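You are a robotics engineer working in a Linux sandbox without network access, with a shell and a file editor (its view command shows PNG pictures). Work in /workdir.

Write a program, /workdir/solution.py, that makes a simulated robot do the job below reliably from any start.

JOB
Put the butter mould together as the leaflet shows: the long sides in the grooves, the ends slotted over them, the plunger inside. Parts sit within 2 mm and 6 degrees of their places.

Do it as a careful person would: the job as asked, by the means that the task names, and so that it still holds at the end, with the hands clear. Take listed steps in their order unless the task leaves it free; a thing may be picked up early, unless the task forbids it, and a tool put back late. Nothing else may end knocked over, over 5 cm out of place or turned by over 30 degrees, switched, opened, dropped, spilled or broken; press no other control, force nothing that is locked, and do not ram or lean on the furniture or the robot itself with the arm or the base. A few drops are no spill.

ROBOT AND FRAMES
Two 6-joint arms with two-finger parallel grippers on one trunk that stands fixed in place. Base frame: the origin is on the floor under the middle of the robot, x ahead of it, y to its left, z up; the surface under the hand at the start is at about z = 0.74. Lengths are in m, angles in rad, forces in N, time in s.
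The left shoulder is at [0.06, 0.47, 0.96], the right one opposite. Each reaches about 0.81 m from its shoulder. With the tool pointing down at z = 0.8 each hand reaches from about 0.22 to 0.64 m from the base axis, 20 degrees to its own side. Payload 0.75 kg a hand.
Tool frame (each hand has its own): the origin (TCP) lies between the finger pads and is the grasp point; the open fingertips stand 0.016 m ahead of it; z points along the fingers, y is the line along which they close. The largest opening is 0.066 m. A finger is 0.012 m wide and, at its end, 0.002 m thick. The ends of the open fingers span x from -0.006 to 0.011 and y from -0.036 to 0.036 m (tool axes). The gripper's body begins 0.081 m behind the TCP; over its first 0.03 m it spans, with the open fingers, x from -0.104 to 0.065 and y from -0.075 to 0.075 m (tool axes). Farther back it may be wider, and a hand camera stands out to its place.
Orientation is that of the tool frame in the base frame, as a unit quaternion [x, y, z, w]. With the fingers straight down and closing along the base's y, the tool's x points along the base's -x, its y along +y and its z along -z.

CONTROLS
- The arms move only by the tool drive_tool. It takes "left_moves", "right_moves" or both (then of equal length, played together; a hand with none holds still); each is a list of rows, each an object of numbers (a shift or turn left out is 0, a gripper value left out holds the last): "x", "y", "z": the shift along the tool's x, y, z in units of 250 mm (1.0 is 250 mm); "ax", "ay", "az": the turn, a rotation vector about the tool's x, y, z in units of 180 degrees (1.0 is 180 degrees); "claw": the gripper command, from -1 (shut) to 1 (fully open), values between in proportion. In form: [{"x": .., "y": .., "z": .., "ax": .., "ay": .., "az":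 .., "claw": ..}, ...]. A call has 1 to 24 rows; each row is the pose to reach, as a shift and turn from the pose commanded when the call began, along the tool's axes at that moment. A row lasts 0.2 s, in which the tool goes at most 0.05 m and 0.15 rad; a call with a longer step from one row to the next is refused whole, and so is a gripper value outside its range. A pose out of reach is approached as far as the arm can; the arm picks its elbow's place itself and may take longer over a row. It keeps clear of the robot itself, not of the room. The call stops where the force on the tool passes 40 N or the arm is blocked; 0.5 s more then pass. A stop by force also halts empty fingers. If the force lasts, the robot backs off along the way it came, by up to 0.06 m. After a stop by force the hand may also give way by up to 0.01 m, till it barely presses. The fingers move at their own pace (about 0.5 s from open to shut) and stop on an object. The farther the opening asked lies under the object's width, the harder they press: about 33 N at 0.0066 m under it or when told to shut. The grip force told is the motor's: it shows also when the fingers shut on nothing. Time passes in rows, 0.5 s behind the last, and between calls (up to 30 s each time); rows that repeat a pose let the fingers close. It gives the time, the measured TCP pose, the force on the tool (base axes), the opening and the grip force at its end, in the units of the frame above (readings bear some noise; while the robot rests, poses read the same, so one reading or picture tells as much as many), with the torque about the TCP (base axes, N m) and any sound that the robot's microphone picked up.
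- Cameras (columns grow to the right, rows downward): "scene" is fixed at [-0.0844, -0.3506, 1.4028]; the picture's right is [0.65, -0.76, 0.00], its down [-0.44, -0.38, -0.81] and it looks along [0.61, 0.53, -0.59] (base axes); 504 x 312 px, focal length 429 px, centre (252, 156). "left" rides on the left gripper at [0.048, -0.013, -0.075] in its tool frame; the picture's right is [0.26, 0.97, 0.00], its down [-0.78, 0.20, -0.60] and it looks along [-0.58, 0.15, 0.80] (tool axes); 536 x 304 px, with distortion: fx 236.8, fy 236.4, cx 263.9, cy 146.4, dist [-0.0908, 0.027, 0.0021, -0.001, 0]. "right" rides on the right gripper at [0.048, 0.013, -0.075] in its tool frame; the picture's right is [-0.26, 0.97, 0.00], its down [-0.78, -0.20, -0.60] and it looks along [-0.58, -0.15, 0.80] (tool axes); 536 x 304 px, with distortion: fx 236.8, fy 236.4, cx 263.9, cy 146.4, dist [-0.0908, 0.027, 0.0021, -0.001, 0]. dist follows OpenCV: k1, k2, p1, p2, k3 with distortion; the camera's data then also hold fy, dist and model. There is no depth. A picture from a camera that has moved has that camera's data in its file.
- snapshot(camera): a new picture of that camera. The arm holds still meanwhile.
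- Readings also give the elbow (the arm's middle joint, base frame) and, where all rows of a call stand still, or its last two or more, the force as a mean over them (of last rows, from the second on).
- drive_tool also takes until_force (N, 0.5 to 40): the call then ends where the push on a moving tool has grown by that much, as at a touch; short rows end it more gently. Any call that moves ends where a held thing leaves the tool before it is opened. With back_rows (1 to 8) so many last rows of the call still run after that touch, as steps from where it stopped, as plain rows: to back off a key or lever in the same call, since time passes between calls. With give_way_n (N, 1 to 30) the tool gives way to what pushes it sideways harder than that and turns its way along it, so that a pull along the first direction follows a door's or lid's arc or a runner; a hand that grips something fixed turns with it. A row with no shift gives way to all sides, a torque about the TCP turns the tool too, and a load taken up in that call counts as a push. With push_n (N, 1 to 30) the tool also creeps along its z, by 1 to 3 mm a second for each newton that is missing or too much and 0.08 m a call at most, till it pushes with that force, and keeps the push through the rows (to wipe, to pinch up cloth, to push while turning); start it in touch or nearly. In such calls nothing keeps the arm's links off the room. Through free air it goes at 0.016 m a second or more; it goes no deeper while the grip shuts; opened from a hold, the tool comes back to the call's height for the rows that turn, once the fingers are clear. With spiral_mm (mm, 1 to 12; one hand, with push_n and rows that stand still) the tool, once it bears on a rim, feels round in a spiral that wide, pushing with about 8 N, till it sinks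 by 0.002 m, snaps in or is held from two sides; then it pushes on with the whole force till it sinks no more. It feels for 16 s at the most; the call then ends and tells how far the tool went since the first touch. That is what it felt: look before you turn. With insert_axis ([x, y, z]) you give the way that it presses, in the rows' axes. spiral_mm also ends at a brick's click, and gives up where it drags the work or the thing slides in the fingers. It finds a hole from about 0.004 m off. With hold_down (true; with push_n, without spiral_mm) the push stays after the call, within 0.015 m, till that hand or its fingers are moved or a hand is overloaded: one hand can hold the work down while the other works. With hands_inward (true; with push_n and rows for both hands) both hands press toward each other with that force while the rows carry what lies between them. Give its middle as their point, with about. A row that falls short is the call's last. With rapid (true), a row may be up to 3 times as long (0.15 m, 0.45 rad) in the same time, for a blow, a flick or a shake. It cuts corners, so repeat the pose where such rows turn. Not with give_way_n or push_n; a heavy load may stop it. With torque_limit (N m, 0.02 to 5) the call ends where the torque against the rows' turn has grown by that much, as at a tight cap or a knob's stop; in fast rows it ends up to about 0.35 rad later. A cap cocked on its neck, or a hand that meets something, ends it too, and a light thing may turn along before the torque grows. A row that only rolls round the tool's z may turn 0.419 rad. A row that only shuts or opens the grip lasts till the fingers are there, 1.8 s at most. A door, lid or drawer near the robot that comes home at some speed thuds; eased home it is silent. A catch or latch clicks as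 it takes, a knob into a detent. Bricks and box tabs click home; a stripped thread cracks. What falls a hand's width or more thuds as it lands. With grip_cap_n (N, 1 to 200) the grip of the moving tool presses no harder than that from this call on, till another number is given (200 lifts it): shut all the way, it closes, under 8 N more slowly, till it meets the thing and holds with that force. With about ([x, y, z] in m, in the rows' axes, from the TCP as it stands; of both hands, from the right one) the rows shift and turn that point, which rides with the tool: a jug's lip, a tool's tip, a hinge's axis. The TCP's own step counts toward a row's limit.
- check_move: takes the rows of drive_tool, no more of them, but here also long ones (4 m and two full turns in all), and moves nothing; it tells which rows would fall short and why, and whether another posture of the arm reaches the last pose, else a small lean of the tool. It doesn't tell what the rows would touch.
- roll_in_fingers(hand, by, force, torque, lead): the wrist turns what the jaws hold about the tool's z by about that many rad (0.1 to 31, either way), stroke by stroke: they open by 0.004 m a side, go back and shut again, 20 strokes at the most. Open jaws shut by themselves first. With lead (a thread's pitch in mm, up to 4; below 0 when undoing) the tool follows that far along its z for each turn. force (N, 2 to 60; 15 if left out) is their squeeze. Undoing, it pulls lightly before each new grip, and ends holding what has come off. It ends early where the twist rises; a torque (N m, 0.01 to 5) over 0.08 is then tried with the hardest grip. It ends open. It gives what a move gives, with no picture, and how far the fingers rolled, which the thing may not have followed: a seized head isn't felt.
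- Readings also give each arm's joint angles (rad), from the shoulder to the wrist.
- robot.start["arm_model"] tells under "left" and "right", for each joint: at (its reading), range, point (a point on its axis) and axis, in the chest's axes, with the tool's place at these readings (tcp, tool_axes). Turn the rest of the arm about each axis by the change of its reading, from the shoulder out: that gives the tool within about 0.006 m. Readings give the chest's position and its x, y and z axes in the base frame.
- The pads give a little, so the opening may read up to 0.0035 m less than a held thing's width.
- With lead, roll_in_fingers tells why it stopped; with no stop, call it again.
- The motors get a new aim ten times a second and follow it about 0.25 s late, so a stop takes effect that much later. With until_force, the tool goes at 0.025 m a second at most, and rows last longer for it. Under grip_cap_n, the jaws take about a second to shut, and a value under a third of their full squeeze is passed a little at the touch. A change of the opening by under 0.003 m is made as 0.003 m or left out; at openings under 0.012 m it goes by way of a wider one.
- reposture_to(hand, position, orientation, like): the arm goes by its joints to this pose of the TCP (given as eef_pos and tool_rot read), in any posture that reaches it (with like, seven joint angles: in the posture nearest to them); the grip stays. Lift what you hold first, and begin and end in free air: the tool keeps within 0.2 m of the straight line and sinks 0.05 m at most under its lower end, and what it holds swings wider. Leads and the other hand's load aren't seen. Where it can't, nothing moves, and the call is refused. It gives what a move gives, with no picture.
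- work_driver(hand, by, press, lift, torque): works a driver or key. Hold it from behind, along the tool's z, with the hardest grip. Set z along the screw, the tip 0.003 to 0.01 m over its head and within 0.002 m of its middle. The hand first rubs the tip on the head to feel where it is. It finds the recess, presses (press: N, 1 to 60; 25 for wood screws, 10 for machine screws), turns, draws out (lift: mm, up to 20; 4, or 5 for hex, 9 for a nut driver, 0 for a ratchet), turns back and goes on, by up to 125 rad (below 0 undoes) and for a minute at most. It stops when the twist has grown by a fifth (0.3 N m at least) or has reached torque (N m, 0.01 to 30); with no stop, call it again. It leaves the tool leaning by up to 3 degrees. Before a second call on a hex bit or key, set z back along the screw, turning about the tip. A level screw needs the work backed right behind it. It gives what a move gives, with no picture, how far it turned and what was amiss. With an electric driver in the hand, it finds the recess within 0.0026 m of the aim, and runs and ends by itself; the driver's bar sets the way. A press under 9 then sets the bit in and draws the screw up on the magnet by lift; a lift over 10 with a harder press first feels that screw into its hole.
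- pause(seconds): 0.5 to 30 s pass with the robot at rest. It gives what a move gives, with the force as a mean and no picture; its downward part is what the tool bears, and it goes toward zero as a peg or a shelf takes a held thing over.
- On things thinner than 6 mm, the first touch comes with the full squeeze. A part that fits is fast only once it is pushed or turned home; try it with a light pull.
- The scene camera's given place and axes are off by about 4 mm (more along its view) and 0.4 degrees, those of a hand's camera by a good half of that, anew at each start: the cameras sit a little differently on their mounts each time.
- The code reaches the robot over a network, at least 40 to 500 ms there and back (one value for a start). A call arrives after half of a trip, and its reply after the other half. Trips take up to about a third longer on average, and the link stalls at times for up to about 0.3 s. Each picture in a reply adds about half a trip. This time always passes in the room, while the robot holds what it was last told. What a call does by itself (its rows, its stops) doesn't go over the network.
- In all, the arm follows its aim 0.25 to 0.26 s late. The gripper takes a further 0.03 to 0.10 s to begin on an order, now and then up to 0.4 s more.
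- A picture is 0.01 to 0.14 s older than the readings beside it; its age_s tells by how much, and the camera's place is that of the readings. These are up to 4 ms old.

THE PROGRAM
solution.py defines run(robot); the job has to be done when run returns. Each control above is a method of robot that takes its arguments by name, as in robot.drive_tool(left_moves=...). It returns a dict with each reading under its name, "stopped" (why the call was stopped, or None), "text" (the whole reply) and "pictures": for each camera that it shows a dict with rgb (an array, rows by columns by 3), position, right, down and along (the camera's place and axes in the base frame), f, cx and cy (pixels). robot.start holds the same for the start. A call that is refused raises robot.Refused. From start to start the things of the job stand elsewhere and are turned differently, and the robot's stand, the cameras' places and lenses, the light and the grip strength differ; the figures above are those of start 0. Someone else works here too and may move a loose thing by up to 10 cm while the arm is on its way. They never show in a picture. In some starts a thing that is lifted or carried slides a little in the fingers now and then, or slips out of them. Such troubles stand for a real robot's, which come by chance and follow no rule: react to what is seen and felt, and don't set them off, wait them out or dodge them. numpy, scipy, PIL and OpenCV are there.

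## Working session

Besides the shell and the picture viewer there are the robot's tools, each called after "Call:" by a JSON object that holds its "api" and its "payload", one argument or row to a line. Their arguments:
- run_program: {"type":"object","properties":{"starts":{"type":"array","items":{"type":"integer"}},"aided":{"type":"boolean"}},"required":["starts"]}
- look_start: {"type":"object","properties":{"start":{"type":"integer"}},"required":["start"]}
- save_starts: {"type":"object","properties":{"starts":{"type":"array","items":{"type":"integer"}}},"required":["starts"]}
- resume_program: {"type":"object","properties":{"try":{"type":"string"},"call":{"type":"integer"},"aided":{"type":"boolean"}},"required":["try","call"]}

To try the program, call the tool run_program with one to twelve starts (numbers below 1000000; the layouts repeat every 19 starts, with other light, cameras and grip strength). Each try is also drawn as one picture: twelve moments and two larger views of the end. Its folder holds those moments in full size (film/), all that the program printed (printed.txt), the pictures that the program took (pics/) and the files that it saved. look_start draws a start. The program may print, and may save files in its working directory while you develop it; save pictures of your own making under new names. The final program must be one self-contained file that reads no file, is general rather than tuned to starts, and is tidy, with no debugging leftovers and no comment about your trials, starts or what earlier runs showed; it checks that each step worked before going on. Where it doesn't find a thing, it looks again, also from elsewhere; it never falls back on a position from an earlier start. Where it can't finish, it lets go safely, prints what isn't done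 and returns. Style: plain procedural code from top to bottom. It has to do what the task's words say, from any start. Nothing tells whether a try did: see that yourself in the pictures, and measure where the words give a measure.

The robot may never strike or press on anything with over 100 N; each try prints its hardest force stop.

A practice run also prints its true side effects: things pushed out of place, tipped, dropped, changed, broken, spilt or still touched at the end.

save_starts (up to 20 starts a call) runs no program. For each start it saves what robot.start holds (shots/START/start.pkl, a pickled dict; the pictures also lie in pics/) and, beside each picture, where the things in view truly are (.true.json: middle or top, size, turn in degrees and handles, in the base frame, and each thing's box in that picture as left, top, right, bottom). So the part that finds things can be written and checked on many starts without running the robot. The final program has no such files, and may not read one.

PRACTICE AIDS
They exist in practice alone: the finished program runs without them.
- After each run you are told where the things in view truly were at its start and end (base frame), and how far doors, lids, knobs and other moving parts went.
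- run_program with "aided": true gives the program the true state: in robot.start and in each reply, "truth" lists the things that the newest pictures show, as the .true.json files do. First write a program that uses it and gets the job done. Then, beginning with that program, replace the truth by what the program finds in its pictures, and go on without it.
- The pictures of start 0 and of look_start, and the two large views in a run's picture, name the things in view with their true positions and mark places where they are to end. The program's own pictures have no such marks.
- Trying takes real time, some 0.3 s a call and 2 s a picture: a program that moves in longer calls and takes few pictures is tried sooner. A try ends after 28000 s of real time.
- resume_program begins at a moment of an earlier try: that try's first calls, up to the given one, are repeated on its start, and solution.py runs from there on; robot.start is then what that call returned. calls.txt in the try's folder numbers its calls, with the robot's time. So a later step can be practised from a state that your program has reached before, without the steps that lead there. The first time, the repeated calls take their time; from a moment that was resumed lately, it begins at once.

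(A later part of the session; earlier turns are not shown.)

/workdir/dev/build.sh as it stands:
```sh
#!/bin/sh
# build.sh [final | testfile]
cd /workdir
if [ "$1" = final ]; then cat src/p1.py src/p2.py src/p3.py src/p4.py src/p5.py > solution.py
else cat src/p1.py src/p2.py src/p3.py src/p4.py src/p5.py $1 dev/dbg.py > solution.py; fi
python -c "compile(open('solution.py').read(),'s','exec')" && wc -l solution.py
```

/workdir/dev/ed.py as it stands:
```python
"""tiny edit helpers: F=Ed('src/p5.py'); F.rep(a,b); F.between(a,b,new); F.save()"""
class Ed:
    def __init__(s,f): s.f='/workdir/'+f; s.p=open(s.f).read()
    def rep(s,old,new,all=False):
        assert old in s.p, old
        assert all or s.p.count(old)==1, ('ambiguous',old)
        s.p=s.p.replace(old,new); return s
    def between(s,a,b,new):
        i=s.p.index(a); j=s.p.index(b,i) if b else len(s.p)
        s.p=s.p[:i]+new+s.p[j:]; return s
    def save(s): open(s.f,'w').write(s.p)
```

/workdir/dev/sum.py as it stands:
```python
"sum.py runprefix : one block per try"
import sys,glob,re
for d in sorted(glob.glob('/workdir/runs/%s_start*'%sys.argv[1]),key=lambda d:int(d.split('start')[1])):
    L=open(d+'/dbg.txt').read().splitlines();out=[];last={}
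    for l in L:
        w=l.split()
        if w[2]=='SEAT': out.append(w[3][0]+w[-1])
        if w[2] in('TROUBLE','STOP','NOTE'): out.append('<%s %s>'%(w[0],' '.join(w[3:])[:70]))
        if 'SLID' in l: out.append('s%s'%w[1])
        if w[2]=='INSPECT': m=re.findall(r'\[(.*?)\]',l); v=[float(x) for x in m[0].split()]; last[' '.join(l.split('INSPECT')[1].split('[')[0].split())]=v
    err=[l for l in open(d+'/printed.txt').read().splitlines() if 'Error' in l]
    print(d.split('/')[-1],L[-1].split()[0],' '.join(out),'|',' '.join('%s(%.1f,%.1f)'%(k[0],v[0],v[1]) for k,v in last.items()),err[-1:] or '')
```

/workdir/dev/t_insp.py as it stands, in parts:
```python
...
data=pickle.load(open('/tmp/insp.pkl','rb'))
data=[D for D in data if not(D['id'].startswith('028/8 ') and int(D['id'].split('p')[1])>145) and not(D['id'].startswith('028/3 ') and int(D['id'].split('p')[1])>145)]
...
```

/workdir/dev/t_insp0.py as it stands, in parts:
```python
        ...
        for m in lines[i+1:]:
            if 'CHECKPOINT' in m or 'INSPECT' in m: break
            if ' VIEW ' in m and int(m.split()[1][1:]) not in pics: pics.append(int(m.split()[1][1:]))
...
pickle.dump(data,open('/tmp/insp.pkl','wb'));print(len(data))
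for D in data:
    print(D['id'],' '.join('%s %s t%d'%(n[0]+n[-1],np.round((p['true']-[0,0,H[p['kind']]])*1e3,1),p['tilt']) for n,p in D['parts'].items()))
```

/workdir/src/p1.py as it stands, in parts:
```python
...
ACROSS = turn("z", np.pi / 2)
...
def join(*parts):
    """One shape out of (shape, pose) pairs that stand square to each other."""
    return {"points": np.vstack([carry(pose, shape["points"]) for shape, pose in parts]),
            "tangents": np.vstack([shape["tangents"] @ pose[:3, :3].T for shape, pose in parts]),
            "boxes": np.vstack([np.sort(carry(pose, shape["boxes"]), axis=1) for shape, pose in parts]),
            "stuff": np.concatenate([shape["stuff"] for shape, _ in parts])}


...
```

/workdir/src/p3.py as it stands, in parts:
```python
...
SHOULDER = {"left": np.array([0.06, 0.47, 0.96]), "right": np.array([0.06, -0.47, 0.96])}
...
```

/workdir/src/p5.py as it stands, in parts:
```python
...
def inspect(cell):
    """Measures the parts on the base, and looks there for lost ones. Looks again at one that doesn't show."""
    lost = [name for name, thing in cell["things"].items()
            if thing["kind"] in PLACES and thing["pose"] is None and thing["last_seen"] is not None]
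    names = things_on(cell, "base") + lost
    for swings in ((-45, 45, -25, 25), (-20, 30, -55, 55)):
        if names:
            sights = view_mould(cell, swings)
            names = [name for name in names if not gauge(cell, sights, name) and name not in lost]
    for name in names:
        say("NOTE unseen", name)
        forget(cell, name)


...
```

Call:
{"api": "run_program", "payload": {
  "starts": [6,10,13,17,0,1,2,5,9,14,15,16],
  "aided": true
}}

```text
start 6: the program ran to its end; ended at 560 s after 296 calls; force stops 0; side effects: none; picture: runs/030_start6/film.png
truly, at the start (base frame, m): butter mould base middle [0.525, 0.199, 0.751], turned -125.0 degrees; long mould side middle [0.45, 0.672, 0.778], turned -27.0 degrees; short mould end middle [0.459, 0.014, 0.774], turned -7.0 degrees; long mould side middle [0.424, 0.622, 0.778], turned -27.0 degrees; short mould end middle [0.453, -0.041, 0.774], turned -7.0 degrees; butter mould plunger middle [0.483, 0.459, 0.783], turned 157.0 degrees; draining block middle [0.456, -0.013, 0.75], turned -97.0 degrees; draining block middle [0.437, 0.647, 0.75], turned -117.0 degrees; leaflet middle [0.79, 0.179, 0.873], turned -84.0 degrees
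truly, at the end (base frame, m): butter mould base middle [0.524, 0.199, 0.751], turned -125.0 degrees; long mould side middle [0.551, 0.18, 0.785], turned 55.0 degrees; short mould end middle [0.493, 0.154, 0.789], turned -35.0 degrees; long mould side middle [0.497, 0.218, 0.785], turned 55.0 degrees; short mould end middle [0.555, 0.245, 0.789], turned 145.0 degrees; butter mould plunger middle [0.524, 0.199, 0.805], turned 56.0 degrees; knurled brass nut middle [0.46, -0.45, 0.746], turned -90.0 degrees; burnt flame crown middle [0.46, -0.54, 0.747], turned -90.0 degrees; draining block middle [0.436, 0.645, 0.75], turned -117.0 degrees; new flame crown middle [0.5, -0.33, 0.747], turned -90.0 degrees; pan support middle [0.6, -0.46, 0.759], turned -90.0 degrees
The mould is together.
cpu 34 s, pictures 96

start 10: the program ran to its end; ended at 551 s after 350 calls; force stops 0; side effects: none; picture: runs/030_start10/film.png
truly, at the start (base frame, m): butter mould base middle [0.496, 0.063, 0.751], turned -146.0 degrees; long mould side middle [0.527, 0.551, 0.778], turned -23.0 degrees; short mould end middle [0.567, -0.191, 0.774], turned 27.0 degrees; long mould side middle [0.505, 0.5, 0.778], turned -23.0 degrees; short mould end middle [0.593, -0.24, 0.774], turned 27.0 degrees; butter mould plunger middle [0.535, 0.374, 0.783], turned -118.0 degrees; draining block middle [0.516, 0.525, 0.75], turned -113.0 degrees; draining block middle [0.58, -0.215, 0.75], turned -63.0 degrees; new flame crown middle [0.5, -0.43, 0.747], turned -90.0 degrees
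truly, at the end (base frame, m): butter mould base middle [0.444, 0.112, 0.751], turned -146.0 degrees; long mould side middle [0.462, 0.084, 0.785], turned 34.0 degrees; short mould end middle [0.397, 0.081, 0.789], turned 124.0 degrees; long mould side middle [0.425, 0.139, 0.785], turned 34.0 degrees; short mould end middle [0.489, 0.142, 0.788], turned 124.0 degrees; butter mould plunger middle [0.443, 0.112, 0.805], turned -146.0 degrees; draining block middle [0.515, 0.524, 0.75], turned -113.0 degrees
Trouble: the left arm was stopped: stopped in row 1 (left hand): the held thing left the tool; the commanded pose is now the measured one
Trouble: the end rack has moved
The mould is together.
cpu 41 s, pictures 112

start 13: the program ran to its end; ended at 566 s after 361 calls; force stops 0; side effects: none; picture: runs/030_start13/film.png
truly, at the start (base frame, m): butter mould base middle [0.511, 0.136, 0.751], turned 108.0 degrees; long mould side middle [0.57, 0.561, 0.778], turned 3.0 degrees; short mould end middle [0.421, -0.092, 0.774], turned 20.0 degrees; long mould side middle [0.573, 0.505, 0.778], turned 3.0 degrees; short mould end middle [0.44, -0.144, 0.774], turned 20.0 degrees; butter mould plunger middle [0.521, 0.329, 0.783], turned -73.0 degrees; draining block middle [0.431, -0.118, 0.75], turned -70.0 degrees; new flame crown middle [0.5, -0.43, 0.747], turned -90.0 degrees
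truly, at the end (base frame, m): butter mould base middle [0.412, 0.146, 0.751], turned 106.0 degrees; long mould side middle [0.38, 0.136, 0.785], turned -74.0 degrees; short mould end middle [0.397, 0.198, 0.789], turned -163.0 degrees; long mould side middle [0.444, 0.155, 0.785], turned -74.0 degrees; short mould end middle [0.427, 0.092, 0.789], turned -164.0 degrees; butter mould plunger middle [0.412, 0.145, 0.805], turned -74.0 degrees; knurled brass nut middle [0.46, -0.55, 0.746], turned -90.0 degrees; new flame crown middle [0.5, -0.43, 0.747], turned -90.0 degrees; draining block middle [0.572, 0.533, 0.75], turned -87.0 degrees; pan support middle [0.6, -0.56, 0.759], turned -90.0 degrees; enamel burner cap middle [0.64, -0.42, 0.744], turned -90.0 degrees; draining block middle [0.431, -0.12, 0.75], turned -69.0 degrees
Trouble: the base has moved
The mould is together.
cpu 43 s, pictures 111

start 17: the program ran to its end; ended at 564 s after 312 calls; force stops 0; side effects: none; picture: runs/030_start17/film.png
truly, at the start (base frame, m): butter mould base middle [0.526, 0.188, 0.751], turned 21.0 degrees; long mould side middle [0.462, 0.578, 0.778], turned 40.0 degrees; short mould end middle [0.677, -0.193, 0.774], turned -34.0 degrees; long mould side middle [0.498, 0.534, 0.778], turned 40.0 degrees; short mould end middle [0.646, -0.239, 0.774], turned -34.0 degrees; butter mould plunger middle [0.608, 0.454, 0.783], turned 87.0 degrees; burnt flame crown middle [0.46, -0.64, 0.747], turned -90.0 degrees; knurled brass nut middle [0.46, -0.55, 0.746], turned -90.0 degrees; pan support middle [0.6, -0.56, 0.759], turned -90.0 degrees
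truly, at the end (base frame, m): butter mould base middle [0.493, 0.207, 0.751], turned 22.0 degrees; long mould side middle [0.48, 0.238, 0.785], turned 22.0 degrees; short mould end middle [0.441, 0.187, 0.789], turned 112.0 degrees; long mould side middle [0.505, 0.176, 0.785], turned 22.0 degrees; short mould end middle [0.544, 0.228, 0.788], turned 112.0 degrees; butter mould plunger middle [0.492, 0.207, 0.805], turned 22.0 degrees; knurled brass nut middle [0.46, -0.55, 0.746], turned -90.0 degrees; new flame crown middle [0.5, -0.43, 0.747], turned -90.0 degrees; burnt flame crown middle [0.46, -0.64, 0.747], turned -90.0 degrees; pan support middle [0.6, -0.56, 0.759], turned -90.0 degrees; enamel burner cap middle [0.64, -0.42, 0.744], turned -90.0 degrees
The mould is together.
cpu 25 s, pictures 98

start 0: the program ran to its end; ended at 457 s after 266 calls; force stops 0; side effects: none; picture: runs/030_start0/film.png
truly, at the start (base frame, m): butter mould base middle [0.474, 0.153, 0.751], turned -119.0 degrees; long mould side middle [0.455, 0.6, 0.778], turned -18.0 degrees; short mould end middle [0.51, -0.124, 0.774], turned 18.0 degrees; long mould side middle [0.438, 0.547, 0.778], turned -18.0 degrees; short mould end middle [0.528, -0.177, 0.774], turned 18.0 degrees; butter mould plunger middle [0.509, 0.345, 0.783], turned 11.0 degrees; draining block middle [0.519, -0.151, 0.75], turned -72.0 degrees; leaflet middle [0.748, 0.189, 0.873], turned -88.0 degrees; enamel burner cap middle [0.64, -0.42, 0.744], turned -90.0 degrees; knurled brass nut middle [0.46, -0.55, 0.746], turned -90.0 degrees; draining block middle [0.446, 0.573, 0.75], turned -108.0 degrees
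truly, at the end (base frame, m): butter mould base middle [0.475, 0.153, 0.751], turned -119.0 degrees; long mould side middle [0.503, 0.137, 0.785], turned -119.0 degrees; short mould end middle [0.447, 0.105, 0.788], turned 151.0 degrees; long mould side middle [0.445, 0.169, 0.785], turned -119.0 degrees; short mould end middle [0.501, 0.202, 0.788], turned 151.0 degrees; butter mould plunger middle [0.474, 0.154, 0.805], turned 61.0 degrees; knurled brass nut middle [0.46, -0.55, 0.746], turned -90.0 degrees; draining block middle [0.445, 0.572, 0.75], turned -108.0 degrees; new flame crown middle [0.5, -0.43, 0.747], turned -90.0 degrees; burnt flame crown middle [0.46, -0.64, 0.747], turned -90.0 degrees; pan support middle [0.6, -0.56, 0.759], turned -90.0 degrees; enamel burner cap middle [0.64, -0.42, 0.744], turned -90.0 degrees; draining block middle [0.519, -0.151, 0.75], turned -72.0 degrees
The mould is together.
cpu 26 s, pictures 81

start 1: the program ran to its end; ended at 596 s after 335 calls; force stops 0; side effects: none; picture: runs/030_start1/film.png
truly, at the start (base frame, m): butter mould base middle [0.553, 0.09, 0.751], turned 127.0 degrees; long mould side middle [0.51, 0.559, 0.778], turned 2.0 degrees; short mould end middle [0.601, -0.206, 0.774], turned -30.0 degrees; long mould side middle [0.512, 0.503, 0.778], turned 2.0 degrees; short mould end middle [0.573, -0.254, 0.774], turned -30.0 degrees; butter mould plunger middle [0.637, 0.357, 0.783], turned 32.0 degrees; draining block middle [0.511, 0.531, 0.75], turned -88.0 degrees; draining block middle [0.587, -0.23, 0.75], turned -120.0 degrees
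truly, at the end (base frame, m): butter mould base middle [0.489, 0.2, 0.751], turned 126.0 degrees; long mould side middle [0.462, 0.18, 0.785], turned -54.0 degrees; short mould end middle [0.456, 0.244, 0.789], turned -144.0 degrees; long mould side middle [0.515, 0.218, 0.785], turned -54.0 degrees; short mould end middle [0.521, 0.154, 0.788], turned -144.0 degrees; butter mould plunger middle [0.487, 0.199, 0.805], turned 126.0 degrees; draining block middle [0.511, 0.531, 0.75], turned -88.0 degrees; new flame crown middle [0.55, -0.48, 0.747], turned -90.0 degrees; knurled brass nut middle [0.51, -0.6, 0.746], turned -90.0 degrees; pan support middle [0.65, -0.61, 0.759], turned -90.0 degrees; draining block middle [0.586, -0.231, 0.75], turned -120.0 degrees; enamel burner cap middle [0.69, -0.47, 0.744], turned -90.0 degrees
Trouble: the base has moved
The mould is together.
cpu 28 s, pictures 107

start 2: the program ran to its end; ended at 412 s after 265 calls; force stops 0; side effects: none; picture: runs/030_start2/film.png
truly, at the start (base frame, m): butter mould base middle [0.522, 0.15, 0.751], turned 148.0 degrees; long mould side middle [0.453, 0.587, 0.778], turned -23.0 degrees; short mould end middle [0.446, -0.133, 0.774], turned 9.0 degrees; long mould side middle [0.431, 0.536, 0.778], turned -23.0 degrees; short mould end middle [0.454, -0.189, 0.774], turned 9.0 degrees; butter mould plunger middle [0.568, 0.37, 0.783], turned -179.0 degrees; draining block middle [0.45, -0.161, 0.75], turned -81.0 degrees
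truly, at the end (base frame, m): butter mould base middle [0.48, 0.221, 0.751], turned 148.0 degrees; long mould side middle [0.462, 0.193, 0.785], turned -32.0 degrees; short mould end middle [0.432, 0.25, 0.788], turned -122.0 degrees; long mould side middle [0.496, 0.249, 0.785], turned -32.0 degrees; short mould end middle [0.526, 0.192, 0.788], turned -122.0 degrees; butter mould plunger middle [0.479, 0.221, 0.805], turned -32.0 degrees; knurled brass nut middle [0.46, -0.55, 0.746], turned -90.0 degrees; new flame crown middle [0.5, -0.43, 0.747], turned -90.0 degrees; burnt flame crown middle [0.46, -0.64, 0.747], turned -90.0 degrees; pan support middle [0.6, -0.56, 0.759], turned -90.0 degrees; enamel burner cap middle [0.64, -0.42, 0.744], turned -90.0 degrees; draining block middle [0.45, -0.162, 0.75], turned -81.0 degrees
Trouble: the base has moved
The mould is together.
cpu 25 s, pictures 80

start 5: the program ran to its end; ended at 623 s after 343 calls; force stops 0; side effects: none; picture: runs/030_start5/film.png
truly, at the start (base frame, m): butter mould base middle [0.536, 0.156, 0.751], turned -108.0 degrees; long mould side middle [0.557, 0.538, 0.778], turned 29.0 degrees; short mould end middle [0.603, -0.221, 0.774], turned -13.0 degrees; long mould side middle [0.584, 0.489, 0.778], turned 29.0 degrees; short mould end middle [0.591, -0.276, 0.774], turned -13.0 degrees; butter mould plunger middle [0.535, 0.386, 0.783], turned 3.0 degrees; draining block middle [0.597, -0.249, 0.75], turned -103.0 degrees; new flame crown middle [0.55, -0.48, 0.747], turned -90.0 degrees; draining block middle [0.571, 0.513, 0.75], turned -61.0 degrees; enamel burner cap middle [0.69, -0.47, 0.744], turned -90.0 degrees; knurled brass nut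 middle [0.51, -0.6, 0.746], turned -90.0 degrees; pan support middle [0.65, -0.61, 0.759], turned -90.0 degrees
truly, at the end (base frame, m): butter mould base middle [0.505, 0.176, 0.751], turned -108.0 degrees; long mould side middle [0.473, 0.186, 0.785], turned -108.0 degrees; short mould end middle [0.487, 0.124, 0.788], turned -18.0 degrees; long mould side middle [0.536, 0.166, 0.785], turned -108.0 degrees; short mould end middle [0.521, 0.229, 0.789], turned -18.0 degrees; butter mould plunger middle [0.504, 0.176, 0.805], turned 72.0 degrees; new flame crown middle [0.55, -0.48, 0.747], turned -90.0 degrees; knurled brass nut middle [0.51, -0.6, 0.746], turned -90.0 degrees; burnt flame crown middle [0.51, -0.69, 0.747], turned -90.0 degrees; draining block middle [0.597, -0.25, 0.75], turned -102.0 degrees; pan support middle [0.65, -0.61, 0.759], turned -90.0 degrees; enamel burner cap middle [0.69, -0.47, 0.744], turned -90.0 degrees
The mould is together.
cpu 26 s, pictures 113

start 9: the program ran to its end; ended at 709 s after 344 calls; force stops 0; side effects: none; picture: runs/030_start9/film.png
truly, at the start (base frame, m): butter mould base middle [0.489, 0.155, 0.751], turned 54.0 degrees; long mould side middle [0.425, 0.592, 0.778], turned 20.0 degrees; short mould end middle [0.537, -0.049, 0.774], turned -24.0 degrees; long mould side middle [0.444, 0.539, 0.778], turned 20.0 degrees; short mould end middle [0.515, -0.101, 0.774], turned -24.0 degrees; butter mould plunger middle [0.519, 0.343, 0.783], turned 169.0 degrees; draining block middle [0.526, -0.075, 0.75], turned -114.0 degrees; new flame crown middle [0.5, -0.33, 0.747], turned -90.0 degrees; leaflet middle [0.752, 0.222, 0.873], turned -92.0 degrees; draining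 block middle [0.434, 0.565, 0.75], turned -70.0 degrees
truly, at the end (base frame, m): butter mould base middle [0.49, 0.155, 0.751], turned 54.0 degrees; long mould side middle [0.463, 0.175, 0.785], turned -126.0 degrees; short mould end middle [0.457, 0.111, 0.788], turned 144.0 degrees; long mould side middle [0.516, 0.136, 0.785], turned -126.0 degrees; short mould end middle [0.522, 0.2, 0.788], turned 144.0 degrees; butter mould plunger middle [0.49, 0.156, 0.805], turned -126.0 degrees; knurled brass nut middle [0.46, -0.45, 0.746], turned -90.0 degrees; burnt flame crown middle [0.46, -0.54, 0.747], turned -90.0 degrees; draining block middle [0.434, 0.565, 0.75], turned -70.0 degrees; pan support middle [0.6, -0.46, 0.759], turned -90.0 degrees
Trouble: the end rack has moved
The mould is together.
cpu 33 s, pictures 113

start 14: the program ran to its end; ended at 428 s after 265 calls; force stops 0; side effects: none; picture: runs/030_start14/film.png
truly, at the start (base frame, m): butter mould base middle [0.543, 0.162, 0.751], turned 131.0 degrees; long mould side middle [0.606, 0.509, 0.778], turned -20.0 degrees; short mould end middle [0.587, -0.151, 0.774], turned -10.0 degrees; long mould side middle [0.587, 0.456, 0.778], turned -20.0 degrees; short mould end middle [0.578, -0.207, 0.774], turned -10.0 degrees; butter mould plunger middle [0.626, 0.355, 0.783], turned 26.0 degrees; draining block middle [0.582, -0.179, 0.75], turned -100.0 degrees; new flame crown middle [0.55, -0.38, 0.747], turned -90.0 degrees; knurled brass nut middle [0.51, -0.5, 0.746], turned -90.0 degrees; enamel burner cap middle [0.69, -0.37, 0.744], turned -90.0 degrees; pan support middle [0.65, -0.51, 0.759], turned -90.0 degrees; burnt flame crown middle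 [0.51, -0.59, 0.747], turned -90.0 degrees
truly, at the end (base frame, m): butter mould base middle [0.479, 0.205, 0.751], turned 131.0 degrees; long mould side middle [0.454, 0.183, 0.785], turned -49.0 degrees; short mould end middle [0.442, 0.247, 0.789], turned -139.0 degrees; long mould side middle [0.503, 0.227, 0.785], turned -49.0 degrees; short mould end middle [0.515, 0.163, 0.789], turned -139.0 degrees; butter mould plunger middle [0.478, 0.206, 0.805], turned 131.0 degrees; knurled brass nut middle [0.51, -0.5, 0.746], turned -90.0 degrees; burnt flame crown middle [0.51, -0.59, 0.747], turned -90.0 degrees; new flame crown middle [0.55, -0.38, 0.747], turned -90.0 degrees; pan support middle [0.65, -0.51, 0.759], turned -90.0 degrees
The mould is together.
cpu 22 s, pictures 81

start 15: the program ran to its end; ended at 471 s after 281 calls; force stops 0; side effects: none; picture: runs/030_start15/film.png
truly, at the start (base frame, m): butter mould base middle [0.423, 0.073, 0.751], turned -113.0 degrees; long mould side middle [0.706, 0.482, 0.778], turned -38.0 degrees; short mould end middle [0.654, -0.253, 0.774], turned -27.0 degrees; long mould side middle [0.671, 0.438, 0.778], turned -38.0 degrees; short mould end middle [0.629, -0.303, 0.774], turned -27.0 degrees; butter mould plunger middle [0.58, 0.298, 0.783], turned 8.0 degrees; draining block middle [0.641, -0.278, 0.75], turned -117.0 degrees
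truly, at the end (base frame, m): butter mould base middle [0.423, 0.073, 0.751], turned -113.0 degrees; long mould side middle [0.454, 0.061, 0.785], turned -113.0 degrees; short mould end middle [0.401, 0.023, 0.788], turned 157.0 degrees; long mould side middle [0.393, 0.086, 0.785], turned -113.0 degrees; short mould end middle [0.444, 0.125, 0.788], turned 157.0 degrees; butter mould plunger middle [0.423, 0.073, 0.805], turned 67.0 degrees; draining block middle [0.688, 0.46, 0.75], turned -128.0 degrees
The mould is together.
cpu 27 s, pictures 87

start 16: the program ran to its end; ended at 514 s after 327 calls; force stops 0; side effects: none; picture: runs/030_start16/film.png
truly, at the start (base frame, m): butter mould base middle [0.547, 0.162, 0.751], turned 36.0 degrees; long mould side middle [0.532, 0.573, 0.778], turned -25.0 degrees; short mould end middle [0.524, -0.249, 0.774], turned 15.0 degrees; long mould side middle [0.508, 0.522, 0.778], turned -25.0 degrees; short mould end middle [0.539, -0.303, 0.774], turned 15.0 degrees; butter mould plunger middle [0.6, 0.394, 0.783], turned -37.0 degrees; draining block middle [0.52, 0.547, 0.75], turned -115.0 degrees; draining block middle [0.532, -0.276, 0.75], turned -75.0 degrees
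truly, at the end (base frame, m): butter mould base middle [0.514, 0.183, 0.751], turned 36.0 degrees; long mould side middle [0.534, 0.156, 0.785], turned 36.0 degrees; short mould end middle [0.47, 0.15, 0.789], turned 126.0 degrees; long mould side middle [0.495, 0.21, 0.785], turned 36.0 degrees; short mould end middle [0.559, 0.216, 0.789], turned 126.0 degrees; butter mould plunger middle [0.514, 0.182, 0.805], turned -144.0 degrees; draining block middle [0.519, 0.546, 0.75], turned -114.0 degrees
Trouble: the plunger has moved
The mould is together.
cpu 28 s, pictures 104
```

```bash
cd /workdir; cp -r src dev/src_030; python dev/sum.py 030 | cut -c1-600; for d in runs/030_start*; do echo $d; grep INSPECT $d/dbg.txt | tail -5 | cut -d' ' -f4- | cut -c1-120; done
```

```text
030_start0 c266 sp6 l-1.0 sp25 l-0.3 e1.8 e2.0 p-0.0 | l(-0.1,-0.1) l(-0.3,0.2) e(0.4,-0.2) e(0.0,-0.7) p(0.7,-0.1) 
030_start1 c335 <c11 the base has moved> l-0.0 l0.1 e23.9 e-0.5 <c201 true up end 2 [ 0.1 -1.32 0. ]> e0.3 p-0.1 | l(0.8,-0.2) l(0.9,0.1) e(-0.4,-1.3) e(-0.2,-0.5) p(0.0,-0.2) 
030_start2 c265 <c11 the base has moved> l0.1 l-0.1 e-0.1 e1.4 p0.3 | l(-0.4,-0.4) l(-0.2,-0.3) e(-0.7,-0.4) e(-0.6,0.5) p(0.5,-0.4) 
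030_start5 c343 l5.2 l6.0 l-0.6 l0.5 sp58 e0.5 e-0.6 p0.2 <c301 true up plunger [ 1.23 -0.52 0. ]> <c319 true up plunger [ 1.44 -0.21 -0. ]> | l(0.2,-0.8) l(0.3,-0.2) e(-0.1,-0.7) e(-0.4,-0.5) p(-0.2,-0.7) 
030_start6 c296 sp7 sp17 l5.1 sp20 l5.5 l5.3 l-1.1 l-0.2 sp55 sp61 e-0.3 e-0.3 p-1.3 | l(-0.1,0.1) l(0.2,-0.1) e(0.4,-0.2) e(-0.5,0.2) p(-0.3,-0.0) 
030_start9 c344 l-0.7 l5.7 l6.2 l0.0 e1.0 <c206 the end rack has moved> sp78 e2.2 p0.7 | l(0.4,-0.1) l(0.1,0.1) e(0.3,-0.5) e(-0.2,-0.4) p(0.8,-0.5) 
030_start10 c350 sp15 l6.2 l-0.2 sp30 <c85 stopped in row 1 (left hand): the held thing left the tool; the comman> <c85 the left arm was stopped: stopped in row 1 (left hand): the held thing> <c101 found long 1 [540.7 535.3 748.2 | -0.14 -0.43 -24.01]> l1.6 <c145 the end rack has moved> sp59 sp64 sp67 e-0.4 sp82 sp83 e0.9 p1.8 | l(-0.7,-0.1) l(-0.5,-0.1) e(-0.1,-0.0) e(-0.2,0.1) p(-0.3,-0.0) 
030_start13 c361 <c11 the base has moved> sp10 sp11 sp17 sp19 l-0.5 sp32 l-1.8 sp41 sp46 sp47 e30.4 e26.1 e-0.6 sp84 e24.7 e0.3 p1.0 | l(0.6,0.0) l(0.3,-0.0) e(-0.2,-0.8) e(-0.5,-0.3) p(1.0,-0.5) 
030_start14 c265 l0.1 sp22 sp26 l0.2 sp40 sp43 e-0.4 sp51 e0.9 p0.8 | l(-0.5,-0.4) l(-0.1,-0.1) e(-0.5,-0.4) e(-0.7,0.4) p(-0.6,0.3) 
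030_start15 c281 l-0.6 sp29 l5.4 l0.2 e0.6 e-0.5 p-0.4 | l(-0.0,-0.4) l(-0.1,-0.1) e(0.1,-0.3) e(-0.3,0.1) p(-0.6,-0.6) 
030_start16 c327 l6.5 l-0.0 sp27 sp28 l-0.5 sp39 sp44 sp45 sp50 e-0.3 e0.7 <c254 the plunger has moved> p2.3 <c311 true up plunger [2.04 0.19 0. ]> | l(0.5,0.4) l(0.2,0.6) e(0.2,-1.2) e(0.6,0.1) p(-0.4,-0.3) 
030_start17 c312 l3.0 l0.0 e0.2 e0.5 p0.5 <c298 true up plunger [-1.77 0.52 -0. ]> | l(-0.9,0.3) l(-1.1,0.3) e(0.3,0.4) e(0.3,1.3) p(-1.1,-0.5) 
runs/030_start0
plunger [ 0.73 -0.12  0.32  0.    0.01 -0.  ] top 0.3 TRUE [0.4 1.4 0. ] tilt 0
long 1 [-0.27  0.25 -0.5   0.59  0.02  0.06] top -0.5 TRUE [-0.4  0.9  0. ] tilt 0
long 2 [-0.14 -0.1  -0.75  0.45  0.2   0.05] top -0.5 TRUE [-0.6  0.9  0. ] tilt 0
end 1 [ 0.01 -0.71  0.11 -1.55 -0.28 -0.21] top 0.4 TRUE [ 1.2  0.6 -0.3] tilt 0
end 2 [ 0.36 -0.16  0.06 -0.44 -0.25  0.16] top 0.3 TRUE [ 1.  -0.5 -0.3] tilt 0
runs/030_start1
plunger [ 0.04 -0.22  0.56  0.    0.01 -0.  ] top 0.6 TRUE [-0.4 -2.2  0. ] tilt 0
long 1 [ 0.91  0.14 -0.02  0.13  0.29 -0.09] top 0.4 TRUE [ 0.3 -0.5  0. ] tilt 0
long 2 [ 0.84 -0.22 -0.05 -0.17  0.28  0.03] top 0.3 TRUE [ 0.7 -1.5  0. ] tilt 0
end 1 [-0.25 -0.5   0.32 -0.09  0.17  0.  ] top 0.5 TRUE [-0.8 -0.   0.7] tilt 0
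end 2 [-0.38 -1.28 -0.11  0.79  0.37 -0.1 ] top 0.3 TRUE [-1.1 -1.  -0.3] tilt 0
runs/030_start10
plunger [-0.31 -0.    0.03 -0.   -0.01 -0.  ] top 0.0 TRUE [-0.8  0.6  0. ] tilt 0
long 1 [-0.45 -0.11  0.07  0.14  0.36 -0.  ] top 0.5 TRUE [-0.7 -0.2  0. ] tilt 0
long 2 [-0.74 -0.11  0.31 -0.1  -0.12  0.13] top 0.5 TRUE [-0.7 -0.1  0. ] tilt 0
end 1 [-0.2   0.08  0.28 -0.26 -0.11  0.07] top 0.4 TRUE [0.6 1.3 0.7] tilt 2
end 2 [-0.1  -0.02  0.05 -0.08 -0.23  0.42] top 0.3 TRUE [-0.3  0.9 -0.3] tilt 0
runs/030_start13
plunger [ 0.99 -0.46  0.46  0.    0.02 -0.  ] top 0.5 TRUE [ 1.  -0.3  0. ] tilt 0
long 1 [ 0.28 -0.04  0.09  0.11 -0.1   0.05] top 0.2 TRUE [ 0.8 -0.4  0. ] tilt 0
long 2 [ 0.56  0.01 -0.2   0.29 -0.46  0.09] top 0.4 TRUE [0.2 0.1 0. ] tilt 0
end 1 [-0.54 -0.29  0.09 -0.1   0.15  0.6 ] top 0.2 TRUE [-0.1 -0.9  0.7] tilt 0
end 2 [-0.23 -0.84  0.21 -1.23  0.11  0.05] top 0.3 TRUE [-0.5 -1.   0.7] tilt 2
runs/030_start14
plunger [-0.61  0.31  0.33 -0.   -0.01 -0.  ] top 0.3 TRUE [-1.4 -0.1  0. ] tilt 0
long 1 [-0.08 -0.14  0.02  0.18  0.16 -0.02] top 0.2 TRUE [ 0.2 -0.2  0. ] tilt 0
long 2 [-0.48 -0.43  0.43  0.44  0.05  0.03] top 0.5 TRUE [-0.9 -0.6  0. ] tilt 0
end 1 [-0.74  0.39 -0.11  1.29  0.43  0.14] top 0.3 TRUE [-0.4  1.   0.7] tilt 2
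end 2 [-0.48 -0.4  -0.17  0.43  0.14  0.13] top -0.0 TRUE [-0.4 -0.3  0.7] tilt 0
runs/030_start15
plunger [-0.57 -0.55  0.05  0.   -0.02  0.  ] top 0.1 TRUE [0. 0. 0.] tilt 0
long 1 [-0.11 -0.09 -0.89  0.53 -0.25  0.33] top -0.6 TRUE [ 1.1 -0.1  0. ] tilt 0
long 2 [-0.02 -0.41 -0.64  0.04  0.13  0.23] top -0.5 TRUE [ 0.2 -0.4  0. ] tilt 0
end 1 [-0.28  0.15  0.   -0.34 -0.43 -0.06] top 0.4 TRUE [ 0.7 -0.4 -0.3] tilt 0
end 2 [ 0.08 -0.28 -0.16 -0.02 -0.48  0.46] top 0.3 TRUE [ 1.  -1.1 -0.3] tilt 0
runs/030_start16
plunger [-0.36 -0.27  0.29 -0.   -0.    0.  ] top 0.3 TRUE [-0.6 -0.8  0. ] tilt 0
long 1 [ 0.17  0.57  0.12  0.53 -0.18 -0.06] top 0.4 TRUE [ 0.3 -0.5  0. ] tilt 0
long 2 [ 0.5   0.4  -0.07  0.17 -0.37 -0.07] top 0.4 TRUE [ 0.5 -0.1  0. ] tilt 0
end 1 [ 0.57  0.09  0.23  1.22  0.09 -0.27] top 0.3 TRUE [-0.8 -0.   0.7] tilt 1
end 2 [ 0.18 -1.17 -0.01 -0.58  0.13 -0.23] top 0.1 TRUE [ 0.2 -0.8  0.7] tilt 1
runs/030_start17
plunger [-1.15 -0.46  0.29  0.   -0.02 -0.  ] top 0.3 TRUE [-0.9  0.4  0. ] tilt 0
long 1 [-0.92  0.3   0.12  0.01 -0.31  0.13] top 0.5 TRUE [-0.4  0.5  0. ] tilt 0
long 2 [-1.1   0.35  0.18  0.29 -0.31  0.28] top 0.6 TRUE [-0.5 -0.1  0. ] tilt 0
end 1 [ 0.26  1.27  0.13  1.22 -0.12  0.04] top 0.3 TRUE [0.9 0.7 0.7] tilt 2
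end 2 [ 0.32  0.37  0.23 -0.12 -0.16  0.16] top 0.4 TRUE [ 0.4 -0.2 -0.3] tilt 0
runs/030_start2
plunger [ 0.52 -0.39  0.24  0.    0.01 -0.  ] top 0.2 TRUE [-0.8 -0.5  0. ] tilt 0
long 1 [-0.25 -0.29  0.13  0.15  0.31 -0.08] top 0.5 TRUE [-0.4 -0.2  0. ] tilt 0
long 2 [-0.4  -0.43 -0.1  -0.06  0.2  -0.01] top 0.2 TRUE [-1.3 -0.9  0. ] tilt 0
end 1 [-0.63  0.47 -1.24 -0.    0.31 -0.2 ] top -0.9 TRUE [-0.8  1.1 -0.3] tilt 0
end 2 [-0.72 -0.38 -0.17  0.4   0.02  0.12] top -0.2 TRUE [-0.2  0.6 -0.3] tilt 0
runs/030_start5
plunger [-0.18 -0.65  0.18  0.01 -0.01  0.  ] top 0.2 TRUE [-0.3  1.   0. ] tilt 0
long 1 [ 0.24 -0.82 -0.83  0.34  0.66 -0.12] top 0.0 TRUE [-0.4  0.4  0. ] tilt 0
long 2 [ 0.26 -0.21 -0.3   0.35  0.03 -0.03] top -0.3 TRUE [0.1 0.5 0. ] tilt 0
end 1 [-0.4  -0.52  0.11 -0.14 -0.29 -0.08] top 0.4 TRUE [ 1.1  0.  -0.3] tilt 0
end 2 [-0.08 -0.68  0.23 -0.08 -0.19 -0.11] top 0.4 TRUE [ 1.2 -0.4  0.7] tilt 0
runs/030_start6
plunger [-0.33 -0.04  0.24 -0.   -0.    0.  ] top 0.2 TRUE [0. 0. 0.] tilt 0
long 1 [ 0.23 -0.07 -0.22  0.38  0.27  0.21] top 0.1 TRUE [-0.1  0.1  0. ] tilt 0
long 2 [-0.08  0.1   0.03  0.1   0.18  0.06] top 0.3 TRUE [ 0.1 -0.1  0. ] tilt 0
end 1 [-0.5   0.16  0.01  0.21  0.02  0.1 ] top 0.0 TRUE [-0.4 -0.4  0.7] tilt 0
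end 2 [ 0.43 -0.25  0.31 -1.07 -0.23  0.17] top 0.5 TRUE [ 1.  -0.5  0.7] tilt 2
runs/030_start9
plunger [ 0.84 -0.45  0.03  0.    0.01  0.  ] top 0.0 TRUE [0.8 0.6 0. ] tilt 0
long 1 [ 0.43 -0.14 -0.33  0.18  0.11  0.16] top -0.2 TRUE [0.3 0.5 0. ] tilt 0
long 2 [ 0.14  0.09 -0.21  0.41  0.15  0.04] top -0.0 TRUE [-0.1  0.9  0. ] tilt 0
end 1 [-0.16 -0.36 -0.19 -0.15 -0.27 -0.23] top 0.1 TRUE [ 0.8 -0.  -0.3] tilt 0
end 2 [ 0.35 -0.53  0.29 -0.34 -0.2   0.01] top 0.5 TRUE [ 0.6 -0.2 -0.3] tilt 0
```

```bash
cd /workdir; cat > dev/t_fin.py <<'EOF'
"inspection error (est-TRUE) in the direction toward the shoulder / sideways"
import sys,pickle,re,glob
exec(''.join(open('/workdir/src/p%d.py'%i).read() for i in (1,2,3)))
np.set_printoptions(linewidth=220,suppress=True,precision=2)
R={}
for d in sorted(sum((glob.glob('/workdir/runs/%s_start*'%p) for p in sys.argv[1:]),[])):
    S=pickle.load(open(d+'/state.pkl','rb'));B=None;r={}
    for l in open(d+'/dbg.txt'):
        if 'CHECKPOINT inspect' in l: B=[s for s in S if s[0]==int(l.split()[0][1:]) and s[1]=='inspect'][0][3]['things']['base']['pose']
        if 'INSPECT' in l and 'TRUE' in l:
            k=l.split()[3];e,t=[np.array([float(x) for x in m.split()])[:3] for m in re.findall(r'\[(.*?)\]',l)]
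            F=B@(ACROSS if k=='end' else np.eye(4));w=F[:3,:3]@(e-t);u=(SHOULDER['left']-B[:3,3])[:2];u/=norm(u)
            r.setdefault(k,[]).append([w[:2]@u,u[0]*w[1]-u[1]*w[0],w[2]])
    print(d[-11:],' '.join('%s %s'%(k,np.mean(v,0)) for k,v in r.items()))
    for k,v in r.items(): R.setdefault(k,[]).append(np.mean(v,0))
for k,v in R.items(): print(k,'mean',np.mean(v,0),'sd',np.std(v,0))
EOF
python dev/t_fin.py 030
```

```text
/030_start0 long [-1.02 -0.32 -0.32] end [-0.8  -0.35  0.52] plunger [-1.45 -0.55  0.32]
/030_start1 long [-0.56 -0.24  0.12] end [-0.44 -0.45 -0.15] plunger [-1.13 -1.68  0.56]
030_start10 long [ 0.16 -0.21  0.28] end [ 0.03 -0.69  0.32] plunger [-0.7  -0.34  0.03]
030_start13 long [-0.15 -0.16  0.2 ] end [ 0.08  0.19 -0.22] plunger [0.09 0.13 0.46]
030_start14 long [-0.45  0.43  0.24] end [-0.35  0.11 -0.72] plunger [-0.87 -0.17  0.33]
030_start15 long [-0.14  0.17 -0.24] end [-0.82  0.13  0.38] plunger [-0.73  0.3   0.05]
030_start16 long [ 0.45 -0.67  0.07] end [ 0.55 -0.56 -0.13] plunger [ 0.51 -0.25  0.34]
030_start17 long [-0.09  0.06  0.2 ] end [-0.13  0.26  0.1 ] plunger [-0.38  0.36  0.26]
/030_start2 long [-0.7   0.03  0.25] end [-0.93  0.14 -0.49] plunger [-1.32 -0.09  0.24]
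/030_start5 long [-0.59 -0.34 -0.53] end [-0.94 -0.53  0.11] plunger [-1.36 -0.45  0.3 ]
/030_start6 long [ 0.12 -0.02  0.27] end [-0.15  0.13 -0.11] plunger [-0.02  0.33  0.24]
/030_start9 long [-0.36 -0.    0.12] end [-0.35 -0.37  0.54] plunger [-1.05 -0.05  0.03]
long mean [-0.28 -0.11  0.06] sd [0.4  0.27 0.26]
end mean [-0.35 -0.16  0.01] sd [0.44 0.34 0.38]
plunger mean [-0.7  -0.2   0.26] sd [0.6  0.53 0.16]
```

```bash
cd /workdir; python - <<'EOF'
exec(open('/workdir/dev/ed.py').read())
F=Ed('dev/t_insp0.py')
F.rep("        old={","        if len(pics)==1: pics=[pics[0]-1,pics[0]]\n        old={")
F.rep("            if 'CHECKPOINT' in m or 'INSPECT' in m: break","            if 'CHECKPOINT' in m or 'INSPECT' in m: break")
F.rep("for D in data:\n","for D in data[:0]:\n")
F.save()
EOF
python dev/t_insp0.py 028 030; for o in "baset=.05" "baset=.3" "baset=2 basez=2"; do echo $o; python dev/t_insp.py passes=4 floor=.5 z=3 pitch=2 $o 2>/dev/null | head -4; done
```

```text
170
baset=.05
long 251 mean [0.22, -0.02, 0.03] sd [0.56, 0.54, 0.42] max z seated 1.2 max pitch 1.3 min ev 0.81
end 156 mean [0.29, -0.06, 0.05] sd [0.56, 0.59, 0.56] max z seated 1.0 max pitch 0.6 min ev 0.81
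plunger 42 mean [0.19, -0.2, 0.28] sd [0.74, 0.7, 0.31] max z seated 0.9 max pitch 0.0 min ev 0.86
per run: toward cam, side, z, x->cam, y->cam [-0.29, -0.02, 0.1, -0.21, -0.14] [0.39, 0.33, 0.17, 0.36, 0.38]
baset=.3
long 251 mean [0.22, 0.0, 0.07] sd [0.54, 0.55, 0.44] max z seated 1.4 max pitch 1.3 min ev 0.81
end 156 mean [0.3, -0.04, 0.08] sd [0.55, 0.61, 0.57] max z seated 1.1 max pitch 0.7 min ev 0.79
plunger 42 mean [0.16, -0.15, 0.44] sd [0.71, 0.74, 0.27] max z seated 1.0 max pitch 0.0 min ev 0.82
per run: toward cam, side, z, x->cam, y->cam [-0.29, -0.05, 0.15, -0.22, -0.15] [0.39, 0.33, 0.16, 0.33, 0.4]
baset=2 basez=2
long 251 mean [0.13, -0.02, 0.29] sd [0.55, 0.65, 0.68] max z seated 2.2 max pitch 2.4 min ev 0.57
end 156 mean [0.14, 0.19, 0.57] sd [0.63, 0.76, 0.85] max z seated 2.4 max pitch 1.6 min ev 0.56
plunger 42 mean [-0.26, 0.14, 1.35] sd [0.84, 0.89, 0.52] max z seated 2.4 max pitch 0.0 min ev 0.46
per run: toward cam, side, z, x->cam, y->cam [-0.22, 0.0, 0.48, -0.11, -0.13] [0.49, 0.33, 0.31, 0.39, 0.47]
```

```bash
cd /workdir; for s in 1 2 13 9 10 16; do echo "== $s"; grep -B4 -A3 "TROUBLE" runs/030_start$s/dbg.txt | cut -c1-170; done; grep -h "sight.*FAILED" runs/030_*/dbg.txt | wc -l; grep -h " part .* e0\.[0-5]" runs/030_*/dbg.txt | cut -c1-140 | head -30
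```

```text
== 1
c7 p2 sight left base ok fits 1 m0.98 s378 z1.5 moved [-2.2 -2.4 -0.0 | 0.00 -0.00 1.68]
c9 p3 sight left base ok fits 1 m0.97 s352 z1.6 moved [1.2 1.5 -0.0 | -0.00 0.00 -0.49]
c11 p4 sight left base FAILED fits 5 m0.17 s56 z1.6 moved [0.0 0.0 0.0 | -0.00 0.00 0.00]
c11 p4 TROUBLE the base has moved
c11 p4 CHECKPOINT recover
c21 p5 sight left base ok fits 3 m0.98 s294 z1.6 moved [9.1 67.5 0.0 | 0.00 0.00 -0.66]
c23 p6 sight left base ok fits 1 m0.98 s317 z0.7 moved [-0.3 0.6 -0.0 | 0.00 -0.00 -0.38]
== 2
c7 p2 sight left base ok fits 1 m1.00 s361 z0.7 moved [-2.2 1.1 -0.0 | -0.00 -0.00 -0.07]
c9 p3 sight left base ok fits 1 m1.00 s235 z2.8 moved [1.3 -0.9 -0.0 | 0.00 0.00 0.34]
c11 p4 sight left base FAILED fits 5 m0.22 s42 z0.9 moved [0.0 0.0 -0.0 | -0.00 -0.00 -0.00]
c11 p4 TROUBLE the base has moved
c11 p4 CHECKPOINT recover
c21 p5 sight left base ok fits 3 m0.80 s244 z2.2 moved [-49.8 41.6 -0.0 | -0.00 0.00 -0.04]
c23 p6 sight left base ok fits 3 m0.98 s336 z0.6 moved [-23.5 -0.5 -0.0 | -0.00 0.00 0.11]
== 13
c7 p2 sight left base ok fits 1 m0.98 s336 z1.2 moved [4.0 1.8 0.0 | -0.00 0.00 0.12]
c9 p3 sight left base ok fits 1 m0.99 s323 z2.6 moved [2.9 1.8 0.0 | -0.00 0.00 0.30]
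c11 p4 sight left base FAILED fits 5 m0.53 s59 z0.7 moved [0.0 0.0 0.0 | -0.00 -0.00 0.00]
c11 p4 TROUBLE the base has moved
c11 p4 CHECKPOINT recover
c21 p5 sight left base ok fits 4 m1.00 s246 z1.7 moved [-34.2 -87.1 -0.0 | 0.00 -0.01 -0.81]
c23 p6 sight left base ok fits 1 m0.98 s341 z0.7 moved [-0.9 -0.2 0.0 | -0.00 -0.00 -0.30]
== 9
c202 p71 part end 1 ok e0.99 s76 moved [-0.0 0.0 0.2 | -0.01 -0.12 -0.02] true-est [-0. -3. -0.] tilt 0
c202 p71 GRIP end 1 left [-38.0 0.0 34.6 | 0.00 153.00 0.00] at [536.5 -48.3 748.0 | 0.00 -0.01 -23.51]
c204 p72 sight left end rack ok fits 1 m0.94 s129 z1.0 moved [-0.5 0.3 0.0 | -0.00 -0.00 0.01]
c206 p73 sight left end rack FAILED fits 5 m0.40 s48 z0.3 moved [0.0 0.0 0.0 | -0.00 0.00 -0.00]
c206 p73 TROUBLE the end rack has moved
c206 p73 CHECKPOINT recover
c216 p74 sight left base ok fits 1 m0.95 s362 z0.2 moved [0.1 -0.5 -0.0 | -0.00 0.00 -0.02]
c216 p74 CHECKPOINT inspect
== 10
c81 p29 sight left long rack ok fits 1 m0.92 s182 z1.0 moved [-0.3 0.1 0.0 | -0.00 -0.00 -0.03]
c84 p30 part long 1 ok e0.18 s39 moved [0.1 -1.7 -0.4 | 0.51 0.26 -0.34] true-est [ -5.   8. -36.] tilt 1
c84 p30 part long 1 SLID(0.18/39) e0.91 s91 moved [-0.4 -0.3 -29.5 | 0.03 4.02 -0.05] true-est [ -5.   8. -36.] tilt 1
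c85 p30 STOP stopped in row 1 (left hand): the held thing left the tool; the commanded pose is now the measured one [0.5065, 0.5561, 0.836] [0.1052, -0.2056, 1.0016]
c85 p30 TROUBLE the left arm was stopped: stopped in row 1 (left hand): the held thing left the tool; the commanded pose is now the measured one
c85 p30 CHECKPOINT recover
c95 p31 sight left base ok fits 1 m0.97 s292 z0.4 moved [2.0 1.3 -0.0 | -0.00 -0.00 -0.12]
c95 p31 CHECKPOINT inspect
--
c141 p49 part end 1 ok e0.99 s89 moved [0.0 0.1 -0.0 | 0.02 -0.02 0.01] true-est [ 9. -5. -0.] tilt 0
c141 p49 GRIP end 1 right [0.0 0.0 34.6 | 0.00 180.00 0.00] at [558.5 -186.2 748.0 | -0.00 0.00 25.66]
c143 p50 sight right end rack ok fits 1 m0.96 s168 z1.7 moved [5.2 0.1 0.0 | 0.00 -0.00 0.45]
c145 p51 sight right end rack FAILED fits 5 m0.45 s89 z4.0 moved [-0.0 0.0 0.0 | -0.00 -0.00 -0.00]
c145 p51 TROUBLE the end rack has moved
c145 p51 CHECKPOINT recover
c157 p52 sight left base ok fits 1 m0.92 s260 z0.7 moved [0.2 -0.1 -0.0 | -0.00 0.00 -0.03]
c157 p52 CHECKPOINT inspect
== 16
c250 p81 CHECKPOINT take plunger
c252 p82 sight left plunger ok fits 1 m0.98 s48 z0.9 moved [-1.4 -4.3 -0.0 | -0.00 -0.00 0.73]
c252 p82 GRIP plunger left [0.0 0.0 71.0 | 127.28 -127.28 -0.00] at [598.3 401.1 740.0 | -0.00 -0.00 -36.39]
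c254 p83 sight left plunger ok fits 3 m0.98 s99 z0.2 moved [-19.8 -18.3 0.0 | 0.00 -0.00 -1.34]
c254 p83 TROUBLE the plunger has moved
c254 p83 CHECKPOINT recover
c264 p84 sight left base ok fits 1 m0.97 s287 z1.0 moved [0.8 -0.2 -0.0 | -0.00 0.01 0.03]
c264 p84 CHECKPOINT inspect
6
c189 p60 part end 1 ok e0.54 s40 moved [0.1 -0.0 -0.1 | -0.04 -0.01 -0.12] true-est [-1. -0.  0.] tilt 1
c189 p60 part end 1 ok e0.54 s40 moved [0.1 -0.0 -0.1 | -0.04 -0.01 -0.12] true-est [-1. -0.  0.] tilt 1
c193 p62 part end 1 ok e0.55 s39 moved [0.0 -0.0 -0.1 | -0.06 0.01 -0.17] true-est [-2. -1.  1.] tilt 0
c193 p62 part end 1 ok e0.55 s39 moved [0.0 -0.0 -0.1 | -0.06 0.01 -0.17] true-est [-2. -1.  1.] tilt 0
c195 p63 part end 1 ok e0.55 s43 moved [0.1 -0.0 -0.1 | -0.09 -0.01 -0.19] true-est [-2. -0.  1.] tilt 0
c195 p63 part end 1 ok e0.55 s43 moved [0.1 -0.0 -0.1 | -0.09 -0.01 -0.19] true-est [-2. -0.  1.] tilt 0
c84 p30 part long 1 ok e0.18 s39 moved [0.1 -1.7 -0.4 | 0.51 0.26 -0.34] true-est [ -5.   8. -36.] tilt 1
c78 p27 part long 1 ok e0.24 s39 moved [-0.0 -0.3 -0.3 | 0.09 0.11 -0.34] true-est [ 2. -8. -4.] tilt 9
c172 p60 part end 2 ok e0.10 s19 moved [0.1 0.8 -0.1 | -0.21 0.00 0.18] true-est [ -2.  -1. -12.] tilt 2
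c172 p60 part end 2 ok e0.10 s19 moved [0.1 0.8 -0.1 | -0.21 0.00 0.18] true-est [ -2.  -1. -12.] tilt 2
c176 p62 part end 2 ok e0.57 s49 moved [-0.1 -0.0 0.0 | -0.05 0.04 0.02] true-est [-2. -1.  1.] tilt 1
c176 p62 part end 2 ok e0.57 s49 moved [-0.1 -0.0 0.0 | -0.05 0.04 0.02] true-est [-2. -1.  1.] tilt 1
c178 p63 part end 2 ok e0.46 s45 moved [-0.0 -0.0 -0.1 | -0.04 0.02 0.02] true-est [-2. -2.  1.] tilt 1
c178 p63 part end 2 ok e0.46 s45 moved [-0.0 -0.0 -0.1 | -0.04 0.02 0.02] true-est [-2. -2.  1.] tilt 1
c217 p74 part end 1 ok e0.34 s33 moved [-0.1 0.1 -0.0 | 0.13 0.02 0.00] true-est [-2. -2.  0.] tilt 1
c217 p74 part end 1 ok e0.34 s33 moved [-0.1 0.1 -0.0 | 0.13 0.02 0.00] true-est [-2. -2.  0.] tilt 1
c219 p75 part end 1 ok e0.52 s44 moved [-0.0 0.1 0.0 | 0.11 -0.01 0.03] true-est [-2. -2.  0.] tilt 1
c219 p75 part end 1 ok e0.52 s44 moved [-0.0 0.1 0.0 | 0.11 -0.01 0.03] true-est [-2. -2.  0.] tilt 1
c221 p76 part end 1 ok e0.50 s45 moved [0.0 0.1 0.0 | 0.12 -0.02 0.01] true-est [-3. -2.  1.] tilt 1
c221 p76 part end 1 ok e0.50 s45 moved [0.0 0.1 0.0 | 0.12 -0.02 0.01] true-est [-3. -2.  1.] tilt 1
c223 p77 part end 1 ok e0.49 s43 moved [0.0 0.2 0.1 | 0.11 -0.01 -0.00] true-est [-3. -2.  0.] tilt 1
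c223 p77 part end 1 ok e0.49 s43 moved [0.0 0.2 0.1 | 0.11 -0.01 -0.00] true-est [-3. -2.  0.] tilt 1
c225 p78 part end 1 ok e0.48 s45 moved [0.0 0.1 0.1 | 0.06 -0.01 0.01] true-est [-3. -2.  1.] tilt 1
c225 p78 part end 1 ok e0.48 s45 moved [0.0 0.1 0.1 | 0.06 -0.01 0.01] true-est [-3. -2.  1.] tilt 1
c227 p79 part end 1 ok e0.52 s46 moved [0.1 0.1 0.1 | 0.00 -0.02 -0.02] true-est [-3. -2.  1.] tilt 1
c227 p79 part end 1 ok e0.52 s46 moved [0.1 0.1 0.1 | 0.00 -0.02 -0.02] true-est [-3. -2.  1.] tilt 1
c170 p63 part end 2 ok e0.30 s41 moved [-0.0 0.1 -0.0 | -0.00 0.02 -0.08] true-est [ 2. -3.  0.] tilt 0
c170 p63 part end 2 ok e0.30 s41 moved [-0.0 0.1 -0.0 | -0.00 0.02 -0.08] true-est [ 2. -3.  0.] tilt 0
c172 p64 part end 2 ok e0.42 s46 moved [0.0 0.1 -0.1 | -0.03 0.00 -0.16] true-est [ 2. -3.  0.] tilt 0
c172 p64 part end 2 ok e0.42 s46 moved [0.0 0.1 -0.1 | -0.03 0.00 -0.16] true-est [ 2. -3.  0.] tilt 0
```

```bash
cd /workdir; sed -i 's/for swings in ((-45, 45, -25, 25), (-20, 30, -55, 55)):/for swings in ((-85, 85, -45, 45), (-45, 45, -20, 20)):/' src/p5.py; grep -n "for swings" src/p5.py; dev/build.sh
```

```text
232:    for swings in ((-85, 85, -45, 45), (-45, 45, -20, 20)):
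1937 solution.py
```

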